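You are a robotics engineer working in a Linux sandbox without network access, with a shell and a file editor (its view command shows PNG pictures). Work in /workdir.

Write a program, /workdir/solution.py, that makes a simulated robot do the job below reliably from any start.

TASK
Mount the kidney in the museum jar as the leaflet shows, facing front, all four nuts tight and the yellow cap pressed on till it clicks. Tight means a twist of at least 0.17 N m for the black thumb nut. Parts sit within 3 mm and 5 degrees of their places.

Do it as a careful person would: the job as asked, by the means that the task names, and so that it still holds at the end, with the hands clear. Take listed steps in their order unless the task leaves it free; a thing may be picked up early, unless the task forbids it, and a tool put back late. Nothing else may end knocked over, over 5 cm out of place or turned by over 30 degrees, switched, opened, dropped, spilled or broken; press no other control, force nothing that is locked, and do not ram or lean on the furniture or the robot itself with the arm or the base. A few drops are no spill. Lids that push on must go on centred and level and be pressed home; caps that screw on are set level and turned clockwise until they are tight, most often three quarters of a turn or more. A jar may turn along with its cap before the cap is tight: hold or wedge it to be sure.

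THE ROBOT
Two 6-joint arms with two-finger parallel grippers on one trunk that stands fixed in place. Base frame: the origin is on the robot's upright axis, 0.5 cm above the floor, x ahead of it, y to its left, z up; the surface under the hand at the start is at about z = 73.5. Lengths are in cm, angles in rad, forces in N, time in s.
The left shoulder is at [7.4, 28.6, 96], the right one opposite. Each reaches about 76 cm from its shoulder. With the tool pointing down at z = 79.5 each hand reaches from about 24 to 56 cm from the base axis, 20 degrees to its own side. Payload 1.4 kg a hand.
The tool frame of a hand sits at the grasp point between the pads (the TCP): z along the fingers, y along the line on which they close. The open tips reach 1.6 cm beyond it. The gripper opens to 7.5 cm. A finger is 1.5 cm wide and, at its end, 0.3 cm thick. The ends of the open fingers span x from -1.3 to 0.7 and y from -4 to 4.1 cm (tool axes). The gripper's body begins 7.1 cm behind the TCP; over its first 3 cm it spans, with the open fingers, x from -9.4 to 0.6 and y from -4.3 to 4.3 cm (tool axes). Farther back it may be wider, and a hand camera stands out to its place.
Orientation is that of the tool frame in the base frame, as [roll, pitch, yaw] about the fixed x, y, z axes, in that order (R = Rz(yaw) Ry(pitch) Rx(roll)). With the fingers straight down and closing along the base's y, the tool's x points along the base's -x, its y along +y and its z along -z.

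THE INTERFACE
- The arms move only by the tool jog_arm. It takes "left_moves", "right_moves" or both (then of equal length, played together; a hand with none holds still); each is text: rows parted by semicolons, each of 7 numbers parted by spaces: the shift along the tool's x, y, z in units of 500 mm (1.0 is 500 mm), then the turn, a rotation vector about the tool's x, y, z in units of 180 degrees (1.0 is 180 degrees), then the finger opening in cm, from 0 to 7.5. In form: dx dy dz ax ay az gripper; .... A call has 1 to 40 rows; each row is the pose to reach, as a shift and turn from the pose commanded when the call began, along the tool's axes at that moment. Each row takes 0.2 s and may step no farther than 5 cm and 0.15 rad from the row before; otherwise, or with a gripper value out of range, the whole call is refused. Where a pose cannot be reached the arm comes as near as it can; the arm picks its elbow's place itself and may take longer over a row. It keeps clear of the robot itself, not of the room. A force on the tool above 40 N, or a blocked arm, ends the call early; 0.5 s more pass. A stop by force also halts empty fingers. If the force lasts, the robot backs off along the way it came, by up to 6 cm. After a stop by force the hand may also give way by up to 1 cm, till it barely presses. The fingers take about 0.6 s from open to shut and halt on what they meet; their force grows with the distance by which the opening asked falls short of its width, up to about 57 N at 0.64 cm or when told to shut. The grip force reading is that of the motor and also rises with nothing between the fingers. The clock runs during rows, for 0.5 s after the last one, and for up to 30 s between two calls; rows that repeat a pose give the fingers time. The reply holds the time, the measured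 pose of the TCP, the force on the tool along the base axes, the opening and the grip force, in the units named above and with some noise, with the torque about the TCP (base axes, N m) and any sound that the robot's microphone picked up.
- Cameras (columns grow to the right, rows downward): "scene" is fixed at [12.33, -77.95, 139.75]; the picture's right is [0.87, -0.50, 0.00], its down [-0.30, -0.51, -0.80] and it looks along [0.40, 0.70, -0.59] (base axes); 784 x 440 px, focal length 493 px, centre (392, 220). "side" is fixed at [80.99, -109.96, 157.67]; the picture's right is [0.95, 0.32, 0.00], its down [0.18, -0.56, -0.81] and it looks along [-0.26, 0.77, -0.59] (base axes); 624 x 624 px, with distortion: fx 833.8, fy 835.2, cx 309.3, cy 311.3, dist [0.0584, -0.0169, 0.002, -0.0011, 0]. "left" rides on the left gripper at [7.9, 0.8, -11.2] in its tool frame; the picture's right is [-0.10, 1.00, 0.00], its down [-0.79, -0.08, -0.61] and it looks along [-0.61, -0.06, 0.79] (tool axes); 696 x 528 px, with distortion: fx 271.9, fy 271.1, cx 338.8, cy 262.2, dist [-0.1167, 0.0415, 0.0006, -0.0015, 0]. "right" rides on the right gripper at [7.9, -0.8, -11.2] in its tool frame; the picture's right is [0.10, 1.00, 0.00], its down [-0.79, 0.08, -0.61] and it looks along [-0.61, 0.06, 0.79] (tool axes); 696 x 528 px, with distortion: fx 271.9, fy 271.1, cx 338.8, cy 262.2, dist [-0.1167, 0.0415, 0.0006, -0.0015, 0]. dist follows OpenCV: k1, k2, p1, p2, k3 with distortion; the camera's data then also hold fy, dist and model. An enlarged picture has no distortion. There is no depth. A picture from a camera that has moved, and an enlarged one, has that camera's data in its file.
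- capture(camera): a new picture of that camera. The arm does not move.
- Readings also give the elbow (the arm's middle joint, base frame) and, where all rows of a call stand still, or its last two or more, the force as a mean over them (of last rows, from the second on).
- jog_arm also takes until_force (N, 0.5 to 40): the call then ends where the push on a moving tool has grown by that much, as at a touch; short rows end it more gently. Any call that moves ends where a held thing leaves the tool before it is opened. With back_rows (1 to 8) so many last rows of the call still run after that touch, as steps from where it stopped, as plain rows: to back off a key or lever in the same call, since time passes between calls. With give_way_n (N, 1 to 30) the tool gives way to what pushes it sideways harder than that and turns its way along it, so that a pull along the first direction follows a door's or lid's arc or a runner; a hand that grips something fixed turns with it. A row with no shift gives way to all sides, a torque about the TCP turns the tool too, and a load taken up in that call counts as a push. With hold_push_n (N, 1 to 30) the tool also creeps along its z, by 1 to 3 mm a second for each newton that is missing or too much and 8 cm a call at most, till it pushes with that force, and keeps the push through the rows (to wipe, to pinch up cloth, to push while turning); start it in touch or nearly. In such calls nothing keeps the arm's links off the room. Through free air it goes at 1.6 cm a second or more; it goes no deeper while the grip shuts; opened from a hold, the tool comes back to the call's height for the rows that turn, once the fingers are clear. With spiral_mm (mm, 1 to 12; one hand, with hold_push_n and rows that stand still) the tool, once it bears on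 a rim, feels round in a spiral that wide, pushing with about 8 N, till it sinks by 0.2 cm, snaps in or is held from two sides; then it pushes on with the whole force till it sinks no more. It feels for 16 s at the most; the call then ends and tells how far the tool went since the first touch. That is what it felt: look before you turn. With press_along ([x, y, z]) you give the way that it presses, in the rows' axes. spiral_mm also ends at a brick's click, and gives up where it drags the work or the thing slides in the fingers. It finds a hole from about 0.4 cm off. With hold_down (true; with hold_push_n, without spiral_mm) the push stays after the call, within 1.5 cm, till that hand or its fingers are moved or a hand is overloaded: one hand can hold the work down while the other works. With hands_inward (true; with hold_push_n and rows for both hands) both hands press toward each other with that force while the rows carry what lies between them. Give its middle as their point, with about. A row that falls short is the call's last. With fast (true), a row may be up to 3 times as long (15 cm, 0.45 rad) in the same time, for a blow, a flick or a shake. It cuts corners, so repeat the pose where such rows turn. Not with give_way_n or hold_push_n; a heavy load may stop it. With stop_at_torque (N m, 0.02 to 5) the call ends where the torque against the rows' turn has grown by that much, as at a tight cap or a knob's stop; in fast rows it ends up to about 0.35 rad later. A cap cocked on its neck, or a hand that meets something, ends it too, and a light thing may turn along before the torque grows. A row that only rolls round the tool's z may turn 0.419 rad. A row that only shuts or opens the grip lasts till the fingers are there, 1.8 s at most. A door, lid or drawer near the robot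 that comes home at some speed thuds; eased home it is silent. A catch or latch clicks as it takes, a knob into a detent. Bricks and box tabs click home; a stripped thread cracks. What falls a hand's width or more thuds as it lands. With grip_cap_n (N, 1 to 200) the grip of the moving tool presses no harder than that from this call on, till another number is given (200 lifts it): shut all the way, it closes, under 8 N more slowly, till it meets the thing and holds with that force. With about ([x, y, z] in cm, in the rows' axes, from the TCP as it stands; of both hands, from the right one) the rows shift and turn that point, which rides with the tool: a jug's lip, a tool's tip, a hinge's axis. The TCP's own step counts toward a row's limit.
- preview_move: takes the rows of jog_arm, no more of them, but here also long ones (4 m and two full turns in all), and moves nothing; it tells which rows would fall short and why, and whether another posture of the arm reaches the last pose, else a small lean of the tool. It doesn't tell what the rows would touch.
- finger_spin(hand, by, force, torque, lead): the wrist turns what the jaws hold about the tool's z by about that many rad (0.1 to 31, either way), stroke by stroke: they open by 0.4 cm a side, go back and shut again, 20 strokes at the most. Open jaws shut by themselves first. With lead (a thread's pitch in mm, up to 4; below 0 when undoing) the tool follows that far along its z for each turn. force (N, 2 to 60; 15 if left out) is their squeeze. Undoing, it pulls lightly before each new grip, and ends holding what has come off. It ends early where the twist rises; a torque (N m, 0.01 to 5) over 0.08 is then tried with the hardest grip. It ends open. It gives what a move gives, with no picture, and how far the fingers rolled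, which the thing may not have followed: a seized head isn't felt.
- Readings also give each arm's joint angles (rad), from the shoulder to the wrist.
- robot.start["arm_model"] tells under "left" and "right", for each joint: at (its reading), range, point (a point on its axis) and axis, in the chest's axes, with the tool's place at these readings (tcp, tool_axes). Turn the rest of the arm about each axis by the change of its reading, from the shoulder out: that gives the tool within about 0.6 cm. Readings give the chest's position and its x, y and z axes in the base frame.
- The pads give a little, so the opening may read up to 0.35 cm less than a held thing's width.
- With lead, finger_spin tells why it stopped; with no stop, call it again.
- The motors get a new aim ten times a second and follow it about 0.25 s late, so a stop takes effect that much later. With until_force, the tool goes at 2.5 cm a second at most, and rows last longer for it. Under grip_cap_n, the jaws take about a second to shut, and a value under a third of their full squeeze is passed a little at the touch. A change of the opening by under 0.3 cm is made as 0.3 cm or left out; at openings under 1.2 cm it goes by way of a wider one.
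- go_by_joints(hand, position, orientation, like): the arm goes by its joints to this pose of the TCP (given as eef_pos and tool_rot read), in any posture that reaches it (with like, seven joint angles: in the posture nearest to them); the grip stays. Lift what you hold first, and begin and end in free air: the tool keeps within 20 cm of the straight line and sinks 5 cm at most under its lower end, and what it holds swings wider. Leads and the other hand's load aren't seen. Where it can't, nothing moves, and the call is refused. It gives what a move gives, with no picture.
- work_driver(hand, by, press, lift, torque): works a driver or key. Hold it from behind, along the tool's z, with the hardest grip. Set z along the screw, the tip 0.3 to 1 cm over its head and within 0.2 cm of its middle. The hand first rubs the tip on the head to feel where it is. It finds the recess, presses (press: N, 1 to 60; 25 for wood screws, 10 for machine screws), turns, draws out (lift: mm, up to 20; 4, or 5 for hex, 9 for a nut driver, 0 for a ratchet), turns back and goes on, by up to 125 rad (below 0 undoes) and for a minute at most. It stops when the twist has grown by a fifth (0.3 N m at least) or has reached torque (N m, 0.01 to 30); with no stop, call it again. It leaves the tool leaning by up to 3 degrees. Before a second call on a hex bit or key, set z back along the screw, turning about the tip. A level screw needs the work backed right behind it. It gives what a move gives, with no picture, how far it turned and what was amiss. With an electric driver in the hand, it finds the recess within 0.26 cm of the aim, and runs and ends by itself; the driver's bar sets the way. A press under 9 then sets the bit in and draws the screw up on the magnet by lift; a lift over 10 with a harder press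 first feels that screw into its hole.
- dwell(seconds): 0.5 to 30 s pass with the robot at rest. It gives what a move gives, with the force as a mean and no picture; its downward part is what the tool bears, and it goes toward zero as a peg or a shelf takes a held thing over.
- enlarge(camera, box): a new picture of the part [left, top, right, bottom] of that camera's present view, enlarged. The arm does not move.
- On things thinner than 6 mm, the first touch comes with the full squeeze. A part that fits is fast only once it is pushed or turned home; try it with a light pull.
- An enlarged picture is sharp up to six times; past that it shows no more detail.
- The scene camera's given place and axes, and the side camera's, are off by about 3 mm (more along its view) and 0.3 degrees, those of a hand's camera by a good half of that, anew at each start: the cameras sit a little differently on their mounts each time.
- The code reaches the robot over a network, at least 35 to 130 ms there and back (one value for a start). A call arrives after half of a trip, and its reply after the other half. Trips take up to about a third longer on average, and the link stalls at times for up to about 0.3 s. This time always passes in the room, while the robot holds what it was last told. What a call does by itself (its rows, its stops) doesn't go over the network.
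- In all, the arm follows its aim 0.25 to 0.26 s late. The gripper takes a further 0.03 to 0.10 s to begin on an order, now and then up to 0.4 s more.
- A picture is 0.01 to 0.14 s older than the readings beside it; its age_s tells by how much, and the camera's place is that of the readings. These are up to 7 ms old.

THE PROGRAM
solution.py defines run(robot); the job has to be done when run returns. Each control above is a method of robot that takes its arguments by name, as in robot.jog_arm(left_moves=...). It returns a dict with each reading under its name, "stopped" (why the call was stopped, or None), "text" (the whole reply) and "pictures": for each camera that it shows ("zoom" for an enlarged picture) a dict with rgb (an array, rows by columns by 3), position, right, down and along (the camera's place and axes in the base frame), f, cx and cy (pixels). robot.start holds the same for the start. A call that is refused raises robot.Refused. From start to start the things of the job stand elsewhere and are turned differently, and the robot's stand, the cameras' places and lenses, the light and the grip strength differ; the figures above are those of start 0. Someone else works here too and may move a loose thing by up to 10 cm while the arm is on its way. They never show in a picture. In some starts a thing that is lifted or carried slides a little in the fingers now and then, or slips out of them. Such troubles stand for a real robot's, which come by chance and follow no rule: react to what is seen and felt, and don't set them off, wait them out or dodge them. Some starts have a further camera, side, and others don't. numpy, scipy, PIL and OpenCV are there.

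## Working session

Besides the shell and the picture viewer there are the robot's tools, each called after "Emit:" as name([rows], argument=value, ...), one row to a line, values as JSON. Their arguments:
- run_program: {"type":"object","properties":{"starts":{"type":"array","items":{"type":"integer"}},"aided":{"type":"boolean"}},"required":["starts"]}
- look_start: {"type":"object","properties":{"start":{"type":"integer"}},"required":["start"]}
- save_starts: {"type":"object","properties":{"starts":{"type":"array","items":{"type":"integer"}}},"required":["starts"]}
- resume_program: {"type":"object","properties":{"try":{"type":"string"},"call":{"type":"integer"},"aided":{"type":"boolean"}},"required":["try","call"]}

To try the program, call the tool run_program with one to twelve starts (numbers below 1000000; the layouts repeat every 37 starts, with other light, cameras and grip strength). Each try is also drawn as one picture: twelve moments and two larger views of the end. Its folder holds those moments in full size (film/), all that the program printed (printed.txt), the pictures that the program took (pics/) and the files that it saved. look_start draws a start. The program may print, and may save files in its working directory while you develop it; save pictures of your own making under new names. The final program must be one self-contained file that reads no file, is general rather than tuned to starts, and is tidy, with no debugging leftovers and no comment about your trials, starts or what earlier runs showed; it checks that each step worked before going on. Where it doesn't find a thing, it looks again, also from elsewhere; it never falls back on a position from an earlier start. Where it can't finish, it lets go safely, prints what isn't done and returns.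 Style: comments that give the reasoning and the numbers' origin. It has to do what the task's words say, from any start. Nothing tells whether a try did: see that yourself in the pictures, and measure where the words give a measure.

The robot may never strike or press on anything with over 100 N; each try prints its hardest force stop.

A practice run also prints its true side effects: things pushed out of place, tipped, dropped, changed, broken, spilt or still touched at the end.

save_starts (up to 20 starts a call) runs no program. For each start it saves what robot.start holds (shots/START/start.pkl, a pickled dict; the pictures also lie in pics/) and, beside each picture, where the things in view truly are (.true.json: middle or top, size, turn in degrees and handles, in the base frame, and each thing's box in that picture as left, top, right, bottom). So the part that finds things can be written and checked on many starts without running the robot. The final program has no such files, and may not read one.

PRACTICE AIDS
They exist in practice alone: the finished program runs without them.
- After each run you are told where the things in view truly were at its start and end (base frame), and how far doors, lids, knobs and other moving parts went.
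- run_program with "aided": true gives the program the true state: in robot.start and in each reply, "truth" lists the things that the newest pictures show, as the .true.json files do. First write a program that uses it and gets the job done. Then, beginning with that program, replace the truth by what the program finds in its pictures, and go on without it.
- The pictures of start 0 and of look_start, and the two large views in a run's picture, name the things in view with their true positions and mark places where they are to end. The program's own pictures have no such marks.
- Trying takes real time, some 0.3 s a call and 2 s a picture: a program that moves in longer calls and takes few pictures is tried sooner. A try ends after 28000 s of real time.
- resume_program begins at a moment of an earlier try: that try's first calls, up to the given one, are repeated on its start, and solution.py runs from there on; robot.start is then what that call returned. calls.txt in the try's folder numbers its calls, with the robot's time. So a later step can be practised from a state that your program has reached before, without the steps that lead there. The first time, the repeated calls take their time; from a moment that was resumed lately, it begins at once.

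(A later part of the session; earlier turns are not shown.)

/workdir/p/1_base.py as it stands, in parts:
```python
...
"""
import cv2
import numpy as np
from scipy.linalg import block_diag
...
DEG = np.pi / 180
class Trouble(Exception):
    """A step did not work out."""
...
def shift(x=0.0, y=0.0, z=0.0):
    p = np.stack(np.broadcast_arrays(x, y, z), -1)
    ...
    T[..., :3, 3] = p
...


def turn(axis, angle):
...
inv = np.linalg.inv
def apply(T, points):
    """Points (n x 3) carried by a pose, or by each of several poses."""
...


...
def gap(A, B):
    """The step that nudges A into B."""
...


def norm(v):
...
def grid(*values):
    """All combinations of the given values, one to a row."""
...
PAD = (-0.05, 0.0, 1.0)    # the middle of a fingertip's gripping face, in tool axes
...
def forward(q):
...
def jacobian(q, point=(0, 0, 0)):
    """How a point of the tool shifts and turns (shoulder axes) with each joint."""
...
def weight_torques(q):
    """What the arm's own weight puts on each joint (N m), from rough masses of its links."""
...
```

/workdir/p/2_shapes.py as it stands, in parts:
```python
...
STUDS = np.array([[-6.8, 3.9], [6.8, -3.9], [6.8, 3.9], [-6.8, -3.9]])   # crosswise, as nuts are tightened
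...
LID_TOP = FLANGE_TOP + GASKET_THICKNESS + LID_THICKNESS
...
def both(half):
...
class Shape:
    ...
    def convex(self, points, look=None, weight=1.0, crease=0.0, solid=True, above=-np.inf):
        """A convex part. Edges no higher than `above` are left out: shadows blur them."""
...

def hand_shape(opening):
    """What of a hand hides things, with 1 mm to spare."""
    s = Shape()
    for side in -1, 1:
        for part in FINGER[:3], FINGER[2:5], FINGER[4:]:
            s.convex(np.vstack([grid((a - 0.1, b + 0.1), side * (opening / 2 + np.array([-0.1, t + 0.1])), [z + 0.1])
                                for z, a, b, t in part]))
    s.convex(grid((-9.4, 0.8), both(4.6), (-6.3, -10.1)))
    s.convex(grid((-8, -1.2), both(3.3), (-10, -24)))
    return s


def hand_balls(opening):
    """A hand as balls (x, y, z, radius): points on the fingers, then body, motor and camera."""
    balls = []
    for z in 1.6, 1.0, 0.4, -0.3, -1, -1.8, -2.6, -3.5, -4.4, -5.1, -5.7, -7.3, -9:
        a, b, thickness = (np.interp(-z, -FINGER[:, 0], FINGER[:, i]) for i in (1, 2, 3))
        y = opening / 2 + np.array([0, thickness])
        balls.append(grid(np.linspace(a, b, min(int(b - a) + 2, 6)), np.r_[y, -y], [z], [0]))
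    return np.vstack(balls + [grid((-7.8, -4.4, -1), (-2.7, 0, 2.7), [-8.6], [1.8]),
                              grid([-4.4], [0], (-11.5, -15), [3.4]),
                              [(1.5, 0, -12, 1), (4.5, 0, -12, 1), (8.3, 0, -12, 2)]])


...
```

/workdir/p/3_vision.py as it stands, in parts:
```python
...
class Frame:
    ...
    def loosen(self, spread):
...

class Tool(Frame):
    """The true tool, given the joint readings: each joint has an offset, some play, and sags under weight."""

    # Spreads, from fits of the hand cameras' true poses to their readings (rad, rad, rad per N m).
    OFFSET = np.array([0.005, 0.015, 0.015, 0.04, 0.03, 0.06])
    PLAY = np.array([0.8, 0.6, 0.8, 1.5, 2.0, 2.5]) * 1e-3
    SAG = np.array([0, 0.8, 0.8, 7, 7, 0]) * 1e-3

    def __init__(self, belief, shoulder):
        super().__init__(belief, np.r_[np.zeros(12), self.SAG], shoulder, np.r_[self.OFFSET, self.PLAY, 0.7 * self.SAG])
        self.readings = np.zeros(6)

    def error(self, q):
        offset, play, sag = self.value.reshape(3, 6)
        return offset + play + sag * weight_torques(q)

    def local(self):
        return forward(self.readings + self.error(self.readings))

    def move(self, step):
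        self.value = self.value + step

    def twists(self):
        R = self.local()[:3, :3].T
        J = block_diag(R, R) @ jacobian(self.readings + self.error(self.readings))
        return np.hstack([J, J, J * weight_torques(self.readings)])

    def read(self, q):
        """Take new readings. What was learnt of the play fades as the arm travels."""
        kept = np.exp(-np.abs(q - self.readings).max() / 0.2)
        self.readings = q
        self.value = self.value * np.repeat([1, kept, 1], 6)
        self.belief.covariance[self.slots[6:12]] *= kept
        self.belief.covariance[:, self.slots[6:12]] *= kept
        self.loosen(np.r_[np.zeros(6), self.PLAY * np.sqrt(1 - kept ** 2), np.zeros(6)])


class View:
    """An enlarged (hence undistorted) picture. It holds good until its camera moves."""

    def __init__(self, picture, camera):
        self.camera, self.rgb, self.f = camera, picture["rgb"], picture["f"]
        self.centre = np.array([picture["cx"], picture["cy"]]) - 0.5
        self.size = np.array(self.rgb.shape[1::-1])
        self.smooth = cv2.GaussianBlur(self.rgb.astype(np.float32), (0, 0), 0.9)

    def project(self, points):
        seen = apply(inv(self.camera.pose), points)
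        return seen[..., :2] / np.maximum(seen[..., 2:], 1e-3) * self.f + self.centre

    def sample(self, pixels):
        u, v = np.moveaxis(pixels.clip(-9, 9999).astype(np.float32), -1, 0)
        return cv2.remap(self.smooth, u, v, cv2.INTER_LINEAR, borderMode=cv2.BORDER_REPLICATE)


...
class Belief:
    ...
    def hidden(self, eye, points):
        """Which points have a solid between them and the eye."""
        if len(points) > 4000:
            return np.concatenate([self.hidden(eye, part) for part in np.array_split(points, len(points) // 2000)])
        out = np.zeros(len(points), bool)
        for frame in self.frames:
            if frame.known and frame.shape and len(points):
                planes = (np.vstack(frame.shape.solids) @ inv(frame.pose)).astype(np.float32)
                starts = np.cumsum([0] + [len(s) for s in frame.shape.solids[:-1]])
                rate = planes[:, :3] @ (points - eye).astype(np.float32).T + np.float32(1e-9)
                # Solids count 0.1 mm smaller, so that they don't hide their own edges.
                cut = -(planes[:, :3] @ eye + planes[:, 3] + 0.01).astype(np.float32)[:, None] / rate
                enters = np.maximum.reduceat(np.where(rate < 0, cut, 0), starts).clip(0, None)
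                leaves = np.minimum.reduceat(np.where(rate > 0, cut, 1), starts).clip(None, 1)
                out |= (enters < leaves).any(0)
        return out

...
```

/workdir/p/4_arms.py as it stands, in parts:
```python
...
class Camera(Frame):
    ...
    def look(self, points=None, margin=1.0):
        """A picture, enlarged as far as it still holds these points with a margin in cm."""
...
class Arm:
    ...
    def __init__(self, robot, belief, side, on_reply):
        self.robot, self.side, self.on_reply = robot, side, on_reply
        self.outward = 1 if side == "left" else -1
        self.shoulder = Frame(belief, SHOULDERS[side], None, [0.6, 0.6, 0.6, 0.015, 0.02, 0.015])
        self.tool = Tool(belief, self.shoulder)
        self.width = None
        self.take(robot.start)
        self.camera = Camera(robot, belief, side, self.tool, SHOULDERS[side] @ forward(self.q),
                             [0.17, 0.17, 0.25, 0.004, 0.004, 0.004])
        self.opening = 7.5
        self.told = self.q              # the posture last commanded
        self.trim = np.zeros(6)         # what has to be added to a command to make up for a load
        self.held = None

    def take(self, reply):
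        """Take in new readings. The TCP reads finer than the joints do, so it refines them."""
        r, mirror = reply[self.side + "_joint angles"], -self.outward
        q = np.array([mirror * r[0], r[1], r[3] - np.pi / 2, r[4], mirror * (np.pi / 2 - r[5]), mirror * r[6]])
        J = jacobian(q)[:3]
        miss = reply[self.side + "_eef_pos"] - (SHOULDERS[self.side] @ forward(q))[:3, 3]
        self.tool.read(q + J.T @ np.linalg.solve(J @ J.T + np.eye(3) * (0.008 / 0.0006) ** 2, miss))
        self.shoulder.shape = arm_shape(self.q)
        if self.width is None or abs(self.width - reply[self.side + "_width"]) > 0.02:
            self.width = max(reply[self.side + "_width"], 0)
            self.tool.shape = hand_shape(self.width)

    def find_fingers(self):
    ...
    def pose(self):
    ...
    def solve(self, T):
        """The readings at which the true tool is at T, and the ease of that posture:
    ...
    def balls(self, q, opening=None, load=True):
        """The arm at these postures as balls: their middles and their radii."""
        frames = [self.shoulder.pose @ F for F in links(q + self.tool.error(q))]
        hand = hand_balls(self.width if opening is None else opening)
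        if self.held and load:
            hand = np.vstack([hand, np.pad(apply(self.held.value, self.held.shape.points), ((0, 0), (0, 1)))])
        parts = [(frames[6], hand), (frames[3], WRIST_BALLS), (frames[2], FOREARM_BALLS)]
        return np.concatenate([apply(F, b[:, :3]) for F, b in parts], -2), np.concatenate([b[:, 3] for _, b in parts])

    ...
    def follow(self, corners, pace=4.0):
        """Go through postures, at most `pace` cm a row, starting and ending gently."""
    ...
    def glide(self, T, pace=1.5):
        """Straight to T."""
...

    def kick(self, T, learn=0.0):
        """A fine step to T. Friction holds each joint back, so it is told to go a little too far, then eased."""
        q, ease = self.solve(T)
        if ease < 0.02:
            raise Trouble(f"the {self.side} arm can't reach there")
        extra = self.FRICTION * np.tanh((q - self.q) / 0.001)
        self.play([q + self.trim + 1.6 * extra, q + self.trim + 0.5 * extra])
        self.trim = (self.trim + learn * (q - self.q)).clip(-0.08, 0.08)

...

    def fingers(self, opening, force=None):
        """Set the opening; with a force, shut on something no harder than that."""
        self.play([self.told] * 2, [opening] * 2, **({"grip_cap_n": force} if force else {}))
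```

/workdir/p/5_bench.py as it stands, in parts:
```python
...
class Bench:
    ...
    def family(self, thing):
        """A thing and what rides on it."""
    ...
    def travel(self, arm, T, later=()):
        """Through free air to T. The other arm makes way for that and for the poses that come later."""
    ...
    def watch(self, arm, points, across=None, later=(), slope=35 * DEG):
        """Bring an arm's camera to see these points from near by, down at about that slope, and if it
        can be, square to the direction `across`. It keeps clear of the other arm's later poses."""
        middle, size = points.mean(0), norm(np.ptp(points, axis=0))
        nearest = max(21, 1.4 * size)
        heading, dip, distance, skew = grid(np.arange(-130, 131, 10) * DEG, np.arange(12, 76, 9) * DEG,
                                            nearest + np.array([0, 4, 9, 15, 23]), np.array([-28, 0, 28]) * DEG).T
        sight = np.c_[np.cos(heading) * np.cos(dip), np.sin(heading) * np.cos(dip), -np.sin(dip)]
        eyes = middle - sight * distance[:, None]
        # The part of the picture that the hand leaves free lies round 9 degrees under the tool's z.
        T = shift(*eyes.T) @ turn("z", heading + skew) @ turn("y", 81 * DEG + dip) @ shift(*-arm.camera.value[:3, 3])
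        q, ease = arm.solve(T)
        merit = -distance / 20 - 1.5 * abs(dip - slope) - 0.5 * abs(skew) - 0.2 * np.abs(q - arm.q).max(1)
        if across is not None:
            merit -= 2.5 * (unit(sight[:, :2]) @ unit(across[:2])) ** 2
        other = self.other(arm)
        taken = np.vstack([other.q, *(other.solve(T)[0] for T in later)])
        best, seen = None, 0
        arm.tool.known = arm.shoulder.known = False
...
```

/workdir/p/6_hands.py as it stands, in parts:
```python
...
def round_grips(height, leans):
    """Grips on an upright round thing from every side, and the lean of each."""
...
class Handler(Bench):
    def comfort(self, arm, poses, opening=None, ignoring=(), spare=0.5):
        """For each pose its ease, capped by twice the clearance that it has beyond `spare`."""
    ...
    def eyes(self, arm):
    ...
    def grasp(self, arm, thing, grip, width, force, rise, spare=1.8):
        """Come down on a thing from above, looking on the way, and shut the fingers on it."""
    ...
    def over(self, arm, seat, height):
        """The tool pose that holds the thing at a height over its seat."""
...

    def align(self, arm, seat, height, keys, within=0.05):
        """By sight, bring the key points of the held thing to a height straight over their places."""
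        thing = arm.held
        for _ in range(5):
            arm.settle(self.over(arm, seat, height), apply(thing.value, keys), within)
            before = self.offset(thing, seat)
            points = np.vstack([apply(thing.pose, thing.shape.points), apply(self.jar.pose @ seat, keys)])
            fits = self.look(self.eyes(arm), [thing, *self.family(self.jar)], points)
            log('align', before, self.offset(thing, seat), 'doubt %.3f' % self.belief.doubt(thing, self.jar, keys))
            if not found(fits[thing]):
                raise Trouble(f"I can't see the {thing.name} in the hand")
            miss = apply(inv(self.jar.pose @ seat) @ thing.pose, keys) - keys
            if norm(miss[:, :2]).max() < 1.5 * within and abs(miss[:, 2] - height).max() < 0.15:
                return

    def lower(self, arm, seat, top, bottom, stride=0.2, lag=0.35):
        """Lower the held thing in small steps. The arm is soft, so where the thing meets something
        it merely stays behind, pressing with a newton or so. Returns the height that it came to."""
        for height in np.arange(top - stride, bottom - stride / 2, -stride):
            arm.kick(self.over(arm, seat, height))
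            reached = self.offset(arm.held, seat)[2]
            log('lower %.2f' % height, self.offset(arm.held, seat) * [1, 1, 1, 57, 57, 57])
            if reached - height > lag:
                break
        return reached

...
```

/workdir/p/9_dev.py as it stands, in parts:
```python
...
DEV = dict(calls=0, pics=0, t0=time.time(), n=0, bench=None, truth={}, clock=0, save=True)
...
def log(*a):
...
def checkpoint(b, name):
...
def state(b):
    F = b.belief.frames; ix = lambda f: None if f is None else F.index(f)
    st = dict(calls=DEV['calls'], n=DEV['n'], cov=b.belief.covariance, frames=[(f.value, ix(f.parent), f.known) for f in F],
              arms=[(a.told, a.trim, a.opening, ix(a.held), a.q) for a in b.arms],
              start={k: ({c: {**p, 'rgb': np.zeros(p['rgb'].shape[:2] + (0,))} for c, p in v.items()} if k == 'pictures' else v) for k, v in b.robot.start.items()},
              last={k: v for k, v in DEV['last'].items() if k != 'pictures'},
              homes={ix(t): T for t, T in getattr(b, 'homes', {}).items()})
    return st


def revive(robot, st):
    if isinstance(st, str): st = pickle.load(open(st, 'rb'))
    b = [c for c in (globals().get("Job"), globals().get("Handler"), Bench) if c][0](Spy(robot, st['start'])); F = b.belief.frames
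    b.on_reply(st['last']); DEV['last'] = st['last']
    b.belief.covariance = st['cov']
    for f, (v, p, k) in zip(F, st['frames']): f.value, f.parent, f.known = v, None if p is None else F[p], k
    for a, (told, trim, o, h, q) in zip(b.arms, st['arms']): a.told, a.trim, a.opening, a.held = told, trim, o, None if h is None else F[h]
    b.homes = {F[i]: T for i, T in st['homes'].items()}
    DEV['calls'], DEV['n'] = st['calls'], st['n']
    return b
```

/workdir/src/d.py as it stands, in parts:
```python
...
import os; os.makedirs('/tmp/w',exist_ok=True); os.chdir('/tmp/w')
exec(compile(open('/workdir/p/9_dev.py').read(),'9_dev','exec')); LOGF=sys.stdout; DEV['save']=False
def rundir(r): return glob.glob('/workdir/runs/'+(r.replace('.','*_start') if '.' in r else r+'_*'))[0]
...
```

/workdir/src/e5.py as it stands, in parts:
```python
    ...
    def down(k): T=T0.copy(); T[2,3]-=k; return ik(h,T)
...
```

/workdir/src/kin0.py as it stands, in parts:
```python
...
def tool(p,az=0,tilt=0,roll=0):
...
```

```bash
cd /workdir; python3 - <<'E'
s=open('/workdir/p/1_base.py').read()
s=s.replace('import cv2\n','from functools import lru_cache\n\nimport cv2\n')
open('/workdir/p/1_base.py','w').write(s)
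s=open('/workdir/p/2_shapes.py').read()
s=s.replace('def hand_balls(','@lru_cache\ndef hand_balls(').replace('def hand_shape(','@lru_cache\ndef hand_shape(')
s=s.replace('''    s.convex(grid((-8, -1.2), both(3.3), (-10, -24)))
''','''    s.convex(grid((-8, -1.2), both(3.3), (-10, -24)))
    s.convex(grid((-1.2, 7), both(1.2), (-11.8, -13)))
    s.convex(grid((6.9, 10.1), both(2), (-10.7, -13.9)))
''')
open('/workdir/p/2_shapes.py','w').write(s)
s=open('/workdir/p/3_vision.py').read()
s=s.replace("out |= (enters < leaves).any(0)","out |= ((0 < enters) & (enters < leaves)).any(0)")
a=s.index('class Tool(Frame)'); b=s.index('class View')
s=s[:a]+'''class Tool(Frame):
    """The true tool, given the joint readings. Each joint has an offset and some play, and gives under the
    arm's weight; the first one bears no weight, and trails its motor by the backlash of its gears instead."""

    # Sizes, from fits of the hand cameras' true poses to their readings (rad; rad; rad, then rad per N m).
    OFFSET = np.array([0.005, 0.015, 0.015, 0.04, 0.03, 0.06])
    PLAY = np.array([0.8, 0.8, 0.8, 1.5, 2.0, 2.5]) * 1e-3
    GIVE = np.array([2, 0.8, 0.8, 7, 7, 0]) * 1e-3

    def __init__(self, belief, shoulder):
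        super().__init__(belief, np.r_[np.zeros(12), self.GIVE], shoulder, np.r_[self.OFFSET, self.PLAY, 0.6 * self.GIVE])
        self.readings = np.zeros(6)
        self.slack = 0.0          # where the first joint lies in its backlash, from -1 to 1

    def loads(self, q):
        return weight_torques(q) + [self.slack, 0, 0, 0, 0, 0]

    def error(self, q):
        offset, play, give = self.value.reshape(3, 6)
        return offset + play + give * self.loads(q)

    def local(self):
        return forward(self.readings + self.error(self.readings))

    def move(self, step):
        self.value = self.value + step

    def twists(self):
        R = self.local()[:3, :3].T
        J = block_diag(R, R) @ jacobian(self.readings + self.error(self.readings))
        return np.hstack([J, J, J * self.loads(self.readings)])

    def read(self, q):
        """Take new readings. What was learnt of the play fades as the arm moves."""
        kept = np.exp(-np.abs(q - self.readings).max() / 0.1)
        self.slack = np.clip(self.slack - (q - self.readings)[0] / self.GIVE[0], -1, 1)
        self.readings = q
        self.value = self.value * np.repeat([1, kept, 1], 6)
        self.belief.covariance[self.slots[6:12]] *= kept
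        self.belief.covariance[:, self.slots[6:12]] *= kept
        self.loosen(np.r_[np.zeros(6), self.PLAY * np.sqrt(1 - kept ** 2), np.zeros(6)])


'''+s[b:]
open('/workdir/p/3_vision.py','w').write(s)
s=open('/workdir/p/4_arms.py').read()
a=s.index('    def kick('); b=s.index('    def fingers(')
s=s[:a]+'''    def kick(self, T, free=False):
        """A fine step to T. Friction holds each joint back, so it is told to go a little too far, then eased.
        In free air, what the step falls short by tells how far the load pulls the arm down."""
        q, ease = self.solve(T)
        if ease < 0.02:
            raise Trouble(f"the {self.side} arm can't reach there")
        way = np.tanh(((q - self.q) / 0.0011) ** 3)
        self.play([q + self.trim + 1.6 * self.FRICTION * way, q + self.trim + 0.5 * self.FRICTION * way])
        if free:
            short = q - self.q
            self.trim[1:] += (0.9 * short - 0.75 * short.clip(-self.FRICTION - 0.001, self.FRICTION + 0.001))[1:]
            self.trim = self.trim.clip(-0.08, 0.08)

    def settle(self, T, points=(PAD,), within=0.06, tries=8):
        """In free air, bring points of the tool close to where they are at T. Their height matters less."""
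        step = gap(self.pose, T)
        if norm(step[:3]) > 0.7 or norm(step[3:]) > 0.04:
            self.glide(T)
        for _ in range(tries):
            miss = (apply(T, points) - apply(self.pose, points)) * [1, 1, 0.5]
            if norm(miss).max() < within and norm(gap(self.pose, T)[3:]) < within / 5:
                break
            self.kick(T, free=True)

'''+s[b:]
s=s.replace('''        if self.width is None or abs(self.width - reply[self.side + "_width"]) > 0.02:
            self.width = max(reply[self.side + "_width"], 0)
            self.tool.shape = hand_shape(self.width)
''','''        self.width = max(float(reply[self.side + "_width"]), 0)
        self.tool.shape = hand_shape(round(self.width, 1))
''').replace("        self.width = None\n","")
s=s.replace("hand_balls(self.width if opening is None else opening)","hand_balls(round(self.width if opening is None else opening, 1))")
open('/workdir/p/4_arms.py','w').write(s)
s=open('/workdir/p/5_bench.py').read()
s=s.replace("round 9 degrees under the tool's z","round 10 degrees over the tool's z").replace("81 * DEG + dip","100 * DEG + dip")
open('/workdir/p/5_bench.py','w').write(s)
s=open('/workdir/p/6_hands.py').read()
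s=s.replace("lag=0.35","lag=0.6").replace("keys, within=0.05","keys, within=0.06").replace("height).max() < 0.15","height).max() < 0.25")
open('/workdir/p/6_hands.py','w').write(s)
s=open('/workdir/p/9_dev.py').read()
s=s.replace("ix(a.held), a.q)","ix(a.held), a.tool.slack)").replace("a.opening, a.held = told, trim, o, None if h is None else F[h]","a.opening, a.held, a.tool.slack = told, trim, o, None if h is None else F[h], q if np.ndim(q) == 0 else 0")
open('/workdir/p/9_dev.py','w').write(s)
E
cat > t3.py <<'E'
def run(robot):
    b = revive(robot,'/workdir/runs/012_start0/cp_lid.pkl'); a=b.right; a.trim=np.zeros(6)
    thing=b.nuts[0]; seat=shift(*STUDS[1],LID_TOP)
    G,l=round_grips(1.0,[35])
    pick=b.comfort(a,thing.pose@G,4.3,(thing,b.table),0.2); i=pick.argmax()
    b.grasp(a,thing,G[i],2.46,30,3); log('w',a.width)
    a.glide(shift(z=4)@a.pose)
    b.look(b.eyes(a),[thing]); log('held',short(thing.pose))
    ys=np.arange(-180,180,3)*DEG
    e=a.solve(b.jar.pose@seat@turn('z',ys)@inv(thing.value))[1]; mid=np.angle(np.exp(1j*ys[e>1]).sum()); log('range',(e>1).sum()*3)
    seat=seat@turn('z',mid+50*DEG); keys=np.zeros((1,3))
    b.travel(a,b.over(a,seat,4),[b.over(a,seat,0)])
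    b.watch(b.left,apply(b.jar.pose@seat,thing.shape.points),b.jar.pose[:3,3]-a.camera.pose[:3,3],[b.over(a,seat@turn('z',-k*25*DEG),0) for k in range(5)],15*DEG)
    b.align(a,seat,2.3,keys,0.1); b.align(a,seat,1.8,keys)
    checkpoint(b,'above')
    h=b.lower(a,seat,1.8,-.4)
    def see(): b.look(b.eyes(a),[thing,*b.family(b.jar)],apply(b.jar.pose@seat,grid(both(2.5),both(2.5),(-1,3)))); log('nut',b.offset(thing,seat)*[1,1,1,57,57,57],DEV['last']['right_force'],DEV['last']['right_ft_torque'])
    see(); checkpoint(b,'on')
    h=b.offset(thing,seat)[2]
    for k in range(1,5):
        a.follow(a.solve(np.array([b.over(a,seat@turn('z',-(k-1+t)*25*DEG),h-.6) for t in(.33,.66,1)]))[0],3); see()
    checkpoint(b,'turned')
E
./mk t3.py
```

```text
(no output)
```

Emit:
resume_program(try="012_start0", call=242)

```text
start 0: the program crashed; ended at 281 s after 28 calls; force stops 0; side effects: jar nut1 is still touched; picture: runs/014_start0/film.png
truly, at the start (base frame, cm): blue backing plate middle [73.2, 9.0, 79.9], turned -118.0 degrees; kidney mount middle [67.0, 12.3, 79.9], turned -118.0 degrees; red fibre gasket middle [43.6, 21.0, 75.1], turned -111.0 degrees; clear jar lid middle [54.9, -39.5, 74.9], turned 77.0 degrees; black thumb nut middle [39.3, -16.7, 74.2], turned 158.0 degrees; black thumb nut middle [35.1, -21.5, 74.2], turned 26.0 degrees; black thumb nut middle [45.5, -19.0, 74.2], turned -27.0 degrees; black thumb nut middle [44.5, -24.4, 74.2], turned 146.0 degrees; yellow filler cap middle [35.7, -38.6, 74.3], turned -18.0 degrees; museum jar middle [50.3, -6.7, 81.8], turned -96.0 degrees; gasket rest middle [43.6, 21.0, 74.2], turned -111.0 degrees
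truly, at the end (base frame, cm): blue backing plate middle [73.2, 9.0, 79.9], turned -118.0 degrees; kidney mount middle [67.0, 12.3, 79.9], turned -118.0 degrees; red fibre gasket middle [50.3, -6.7, 87.7], turned 84.0 degrees; clear jar lid middle [50.2, -6.7, 89.3], turned 84.0 degrees; black thumb nut middle [39.3, -16.7, 74.2], turned 158.0 degrees; black thumb nut middle [45.8, -13.1, 91.6], turned 12.0 degrees; black thumb nut middle [45.5, -19.0, 74.2], turned -27.0 degrees; black thumb nut middle [44.5, -24.4, 74.2], turned 146.0 degrees; yellow filler cap middle [35.7, -38.6, 74.3], turned -18.0 degrees; museum jar middle [50.3, -6.7, 81.8], turned -96.0 degrees; gasket rest middle [43.6, 21.0, 74.2], turned -111.0 degrees; plate holder middle [70.1, 10.7, 75.2], turned -118.0 degrees; leaflet middle [82.7, -30.7, 86.8], turned -103.0 degrees
Traceback (most recent call last):
  File "solution.py", line 1462, in run
    b.align(a,seat,2.3,keys,0.1); b.align(a,seat,1.8,keys)
    ~~~~~~~^^^^^^^^^^^^^^^^^^^^^
  File "solution.py", line 1303, in align
    raise Trouble(f"I can't see the {thing.name} in the hand")
<run_path>.Trouble: I can't see the nut in the hand
```

```bash
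cd /workdir; cut -c1-170 runs/014_start0/log.txt
```

```text
[249 207s] o031 0.1s r:0.73 nut (35.18 -21.74 0.00 | 0.0 -0.0 180.0) d0.01
[252 209s] o032 0.1s r:0.80 nut (35.18 -21.75 0.00 | 0.0 -0.0 -180.0) d0.01
[255 212s] w 2.32
[259 216s] o033 0.2s r:0.82 s:- nut (0.59 -0.01 1.75 | -144.6 3.3 85.0) d0.08
[259 216s] held (35.14 -21.85 77.78 | 0.4 0.2 -180.0)
[259 216s] range 189
[270 235s] o034 2.1s r:0.47/0.81/0.33/0.84 l:0.50/0.66/0.88/0.74 nut (0.59 -0.01 1.76 | -144.6 3.4 85.0) d0.01; jar (50.40 -6.99 -0.00 | 0.0 0.0 -95.9) d0.02; gasket (-0.
[270 235s] align [-0.01  0.04  2.27 -0.   -0.   -0.  ] [-0.06  0.08  2.25  0.    0.   -0.  ] doubt 0.013
[270 235s] TROUBLE I can't see the nut in the hand
```

```bash
cd /workdir; ./m 014 3 660 o031 o032 o033 o034
```

```text
(no output)
```

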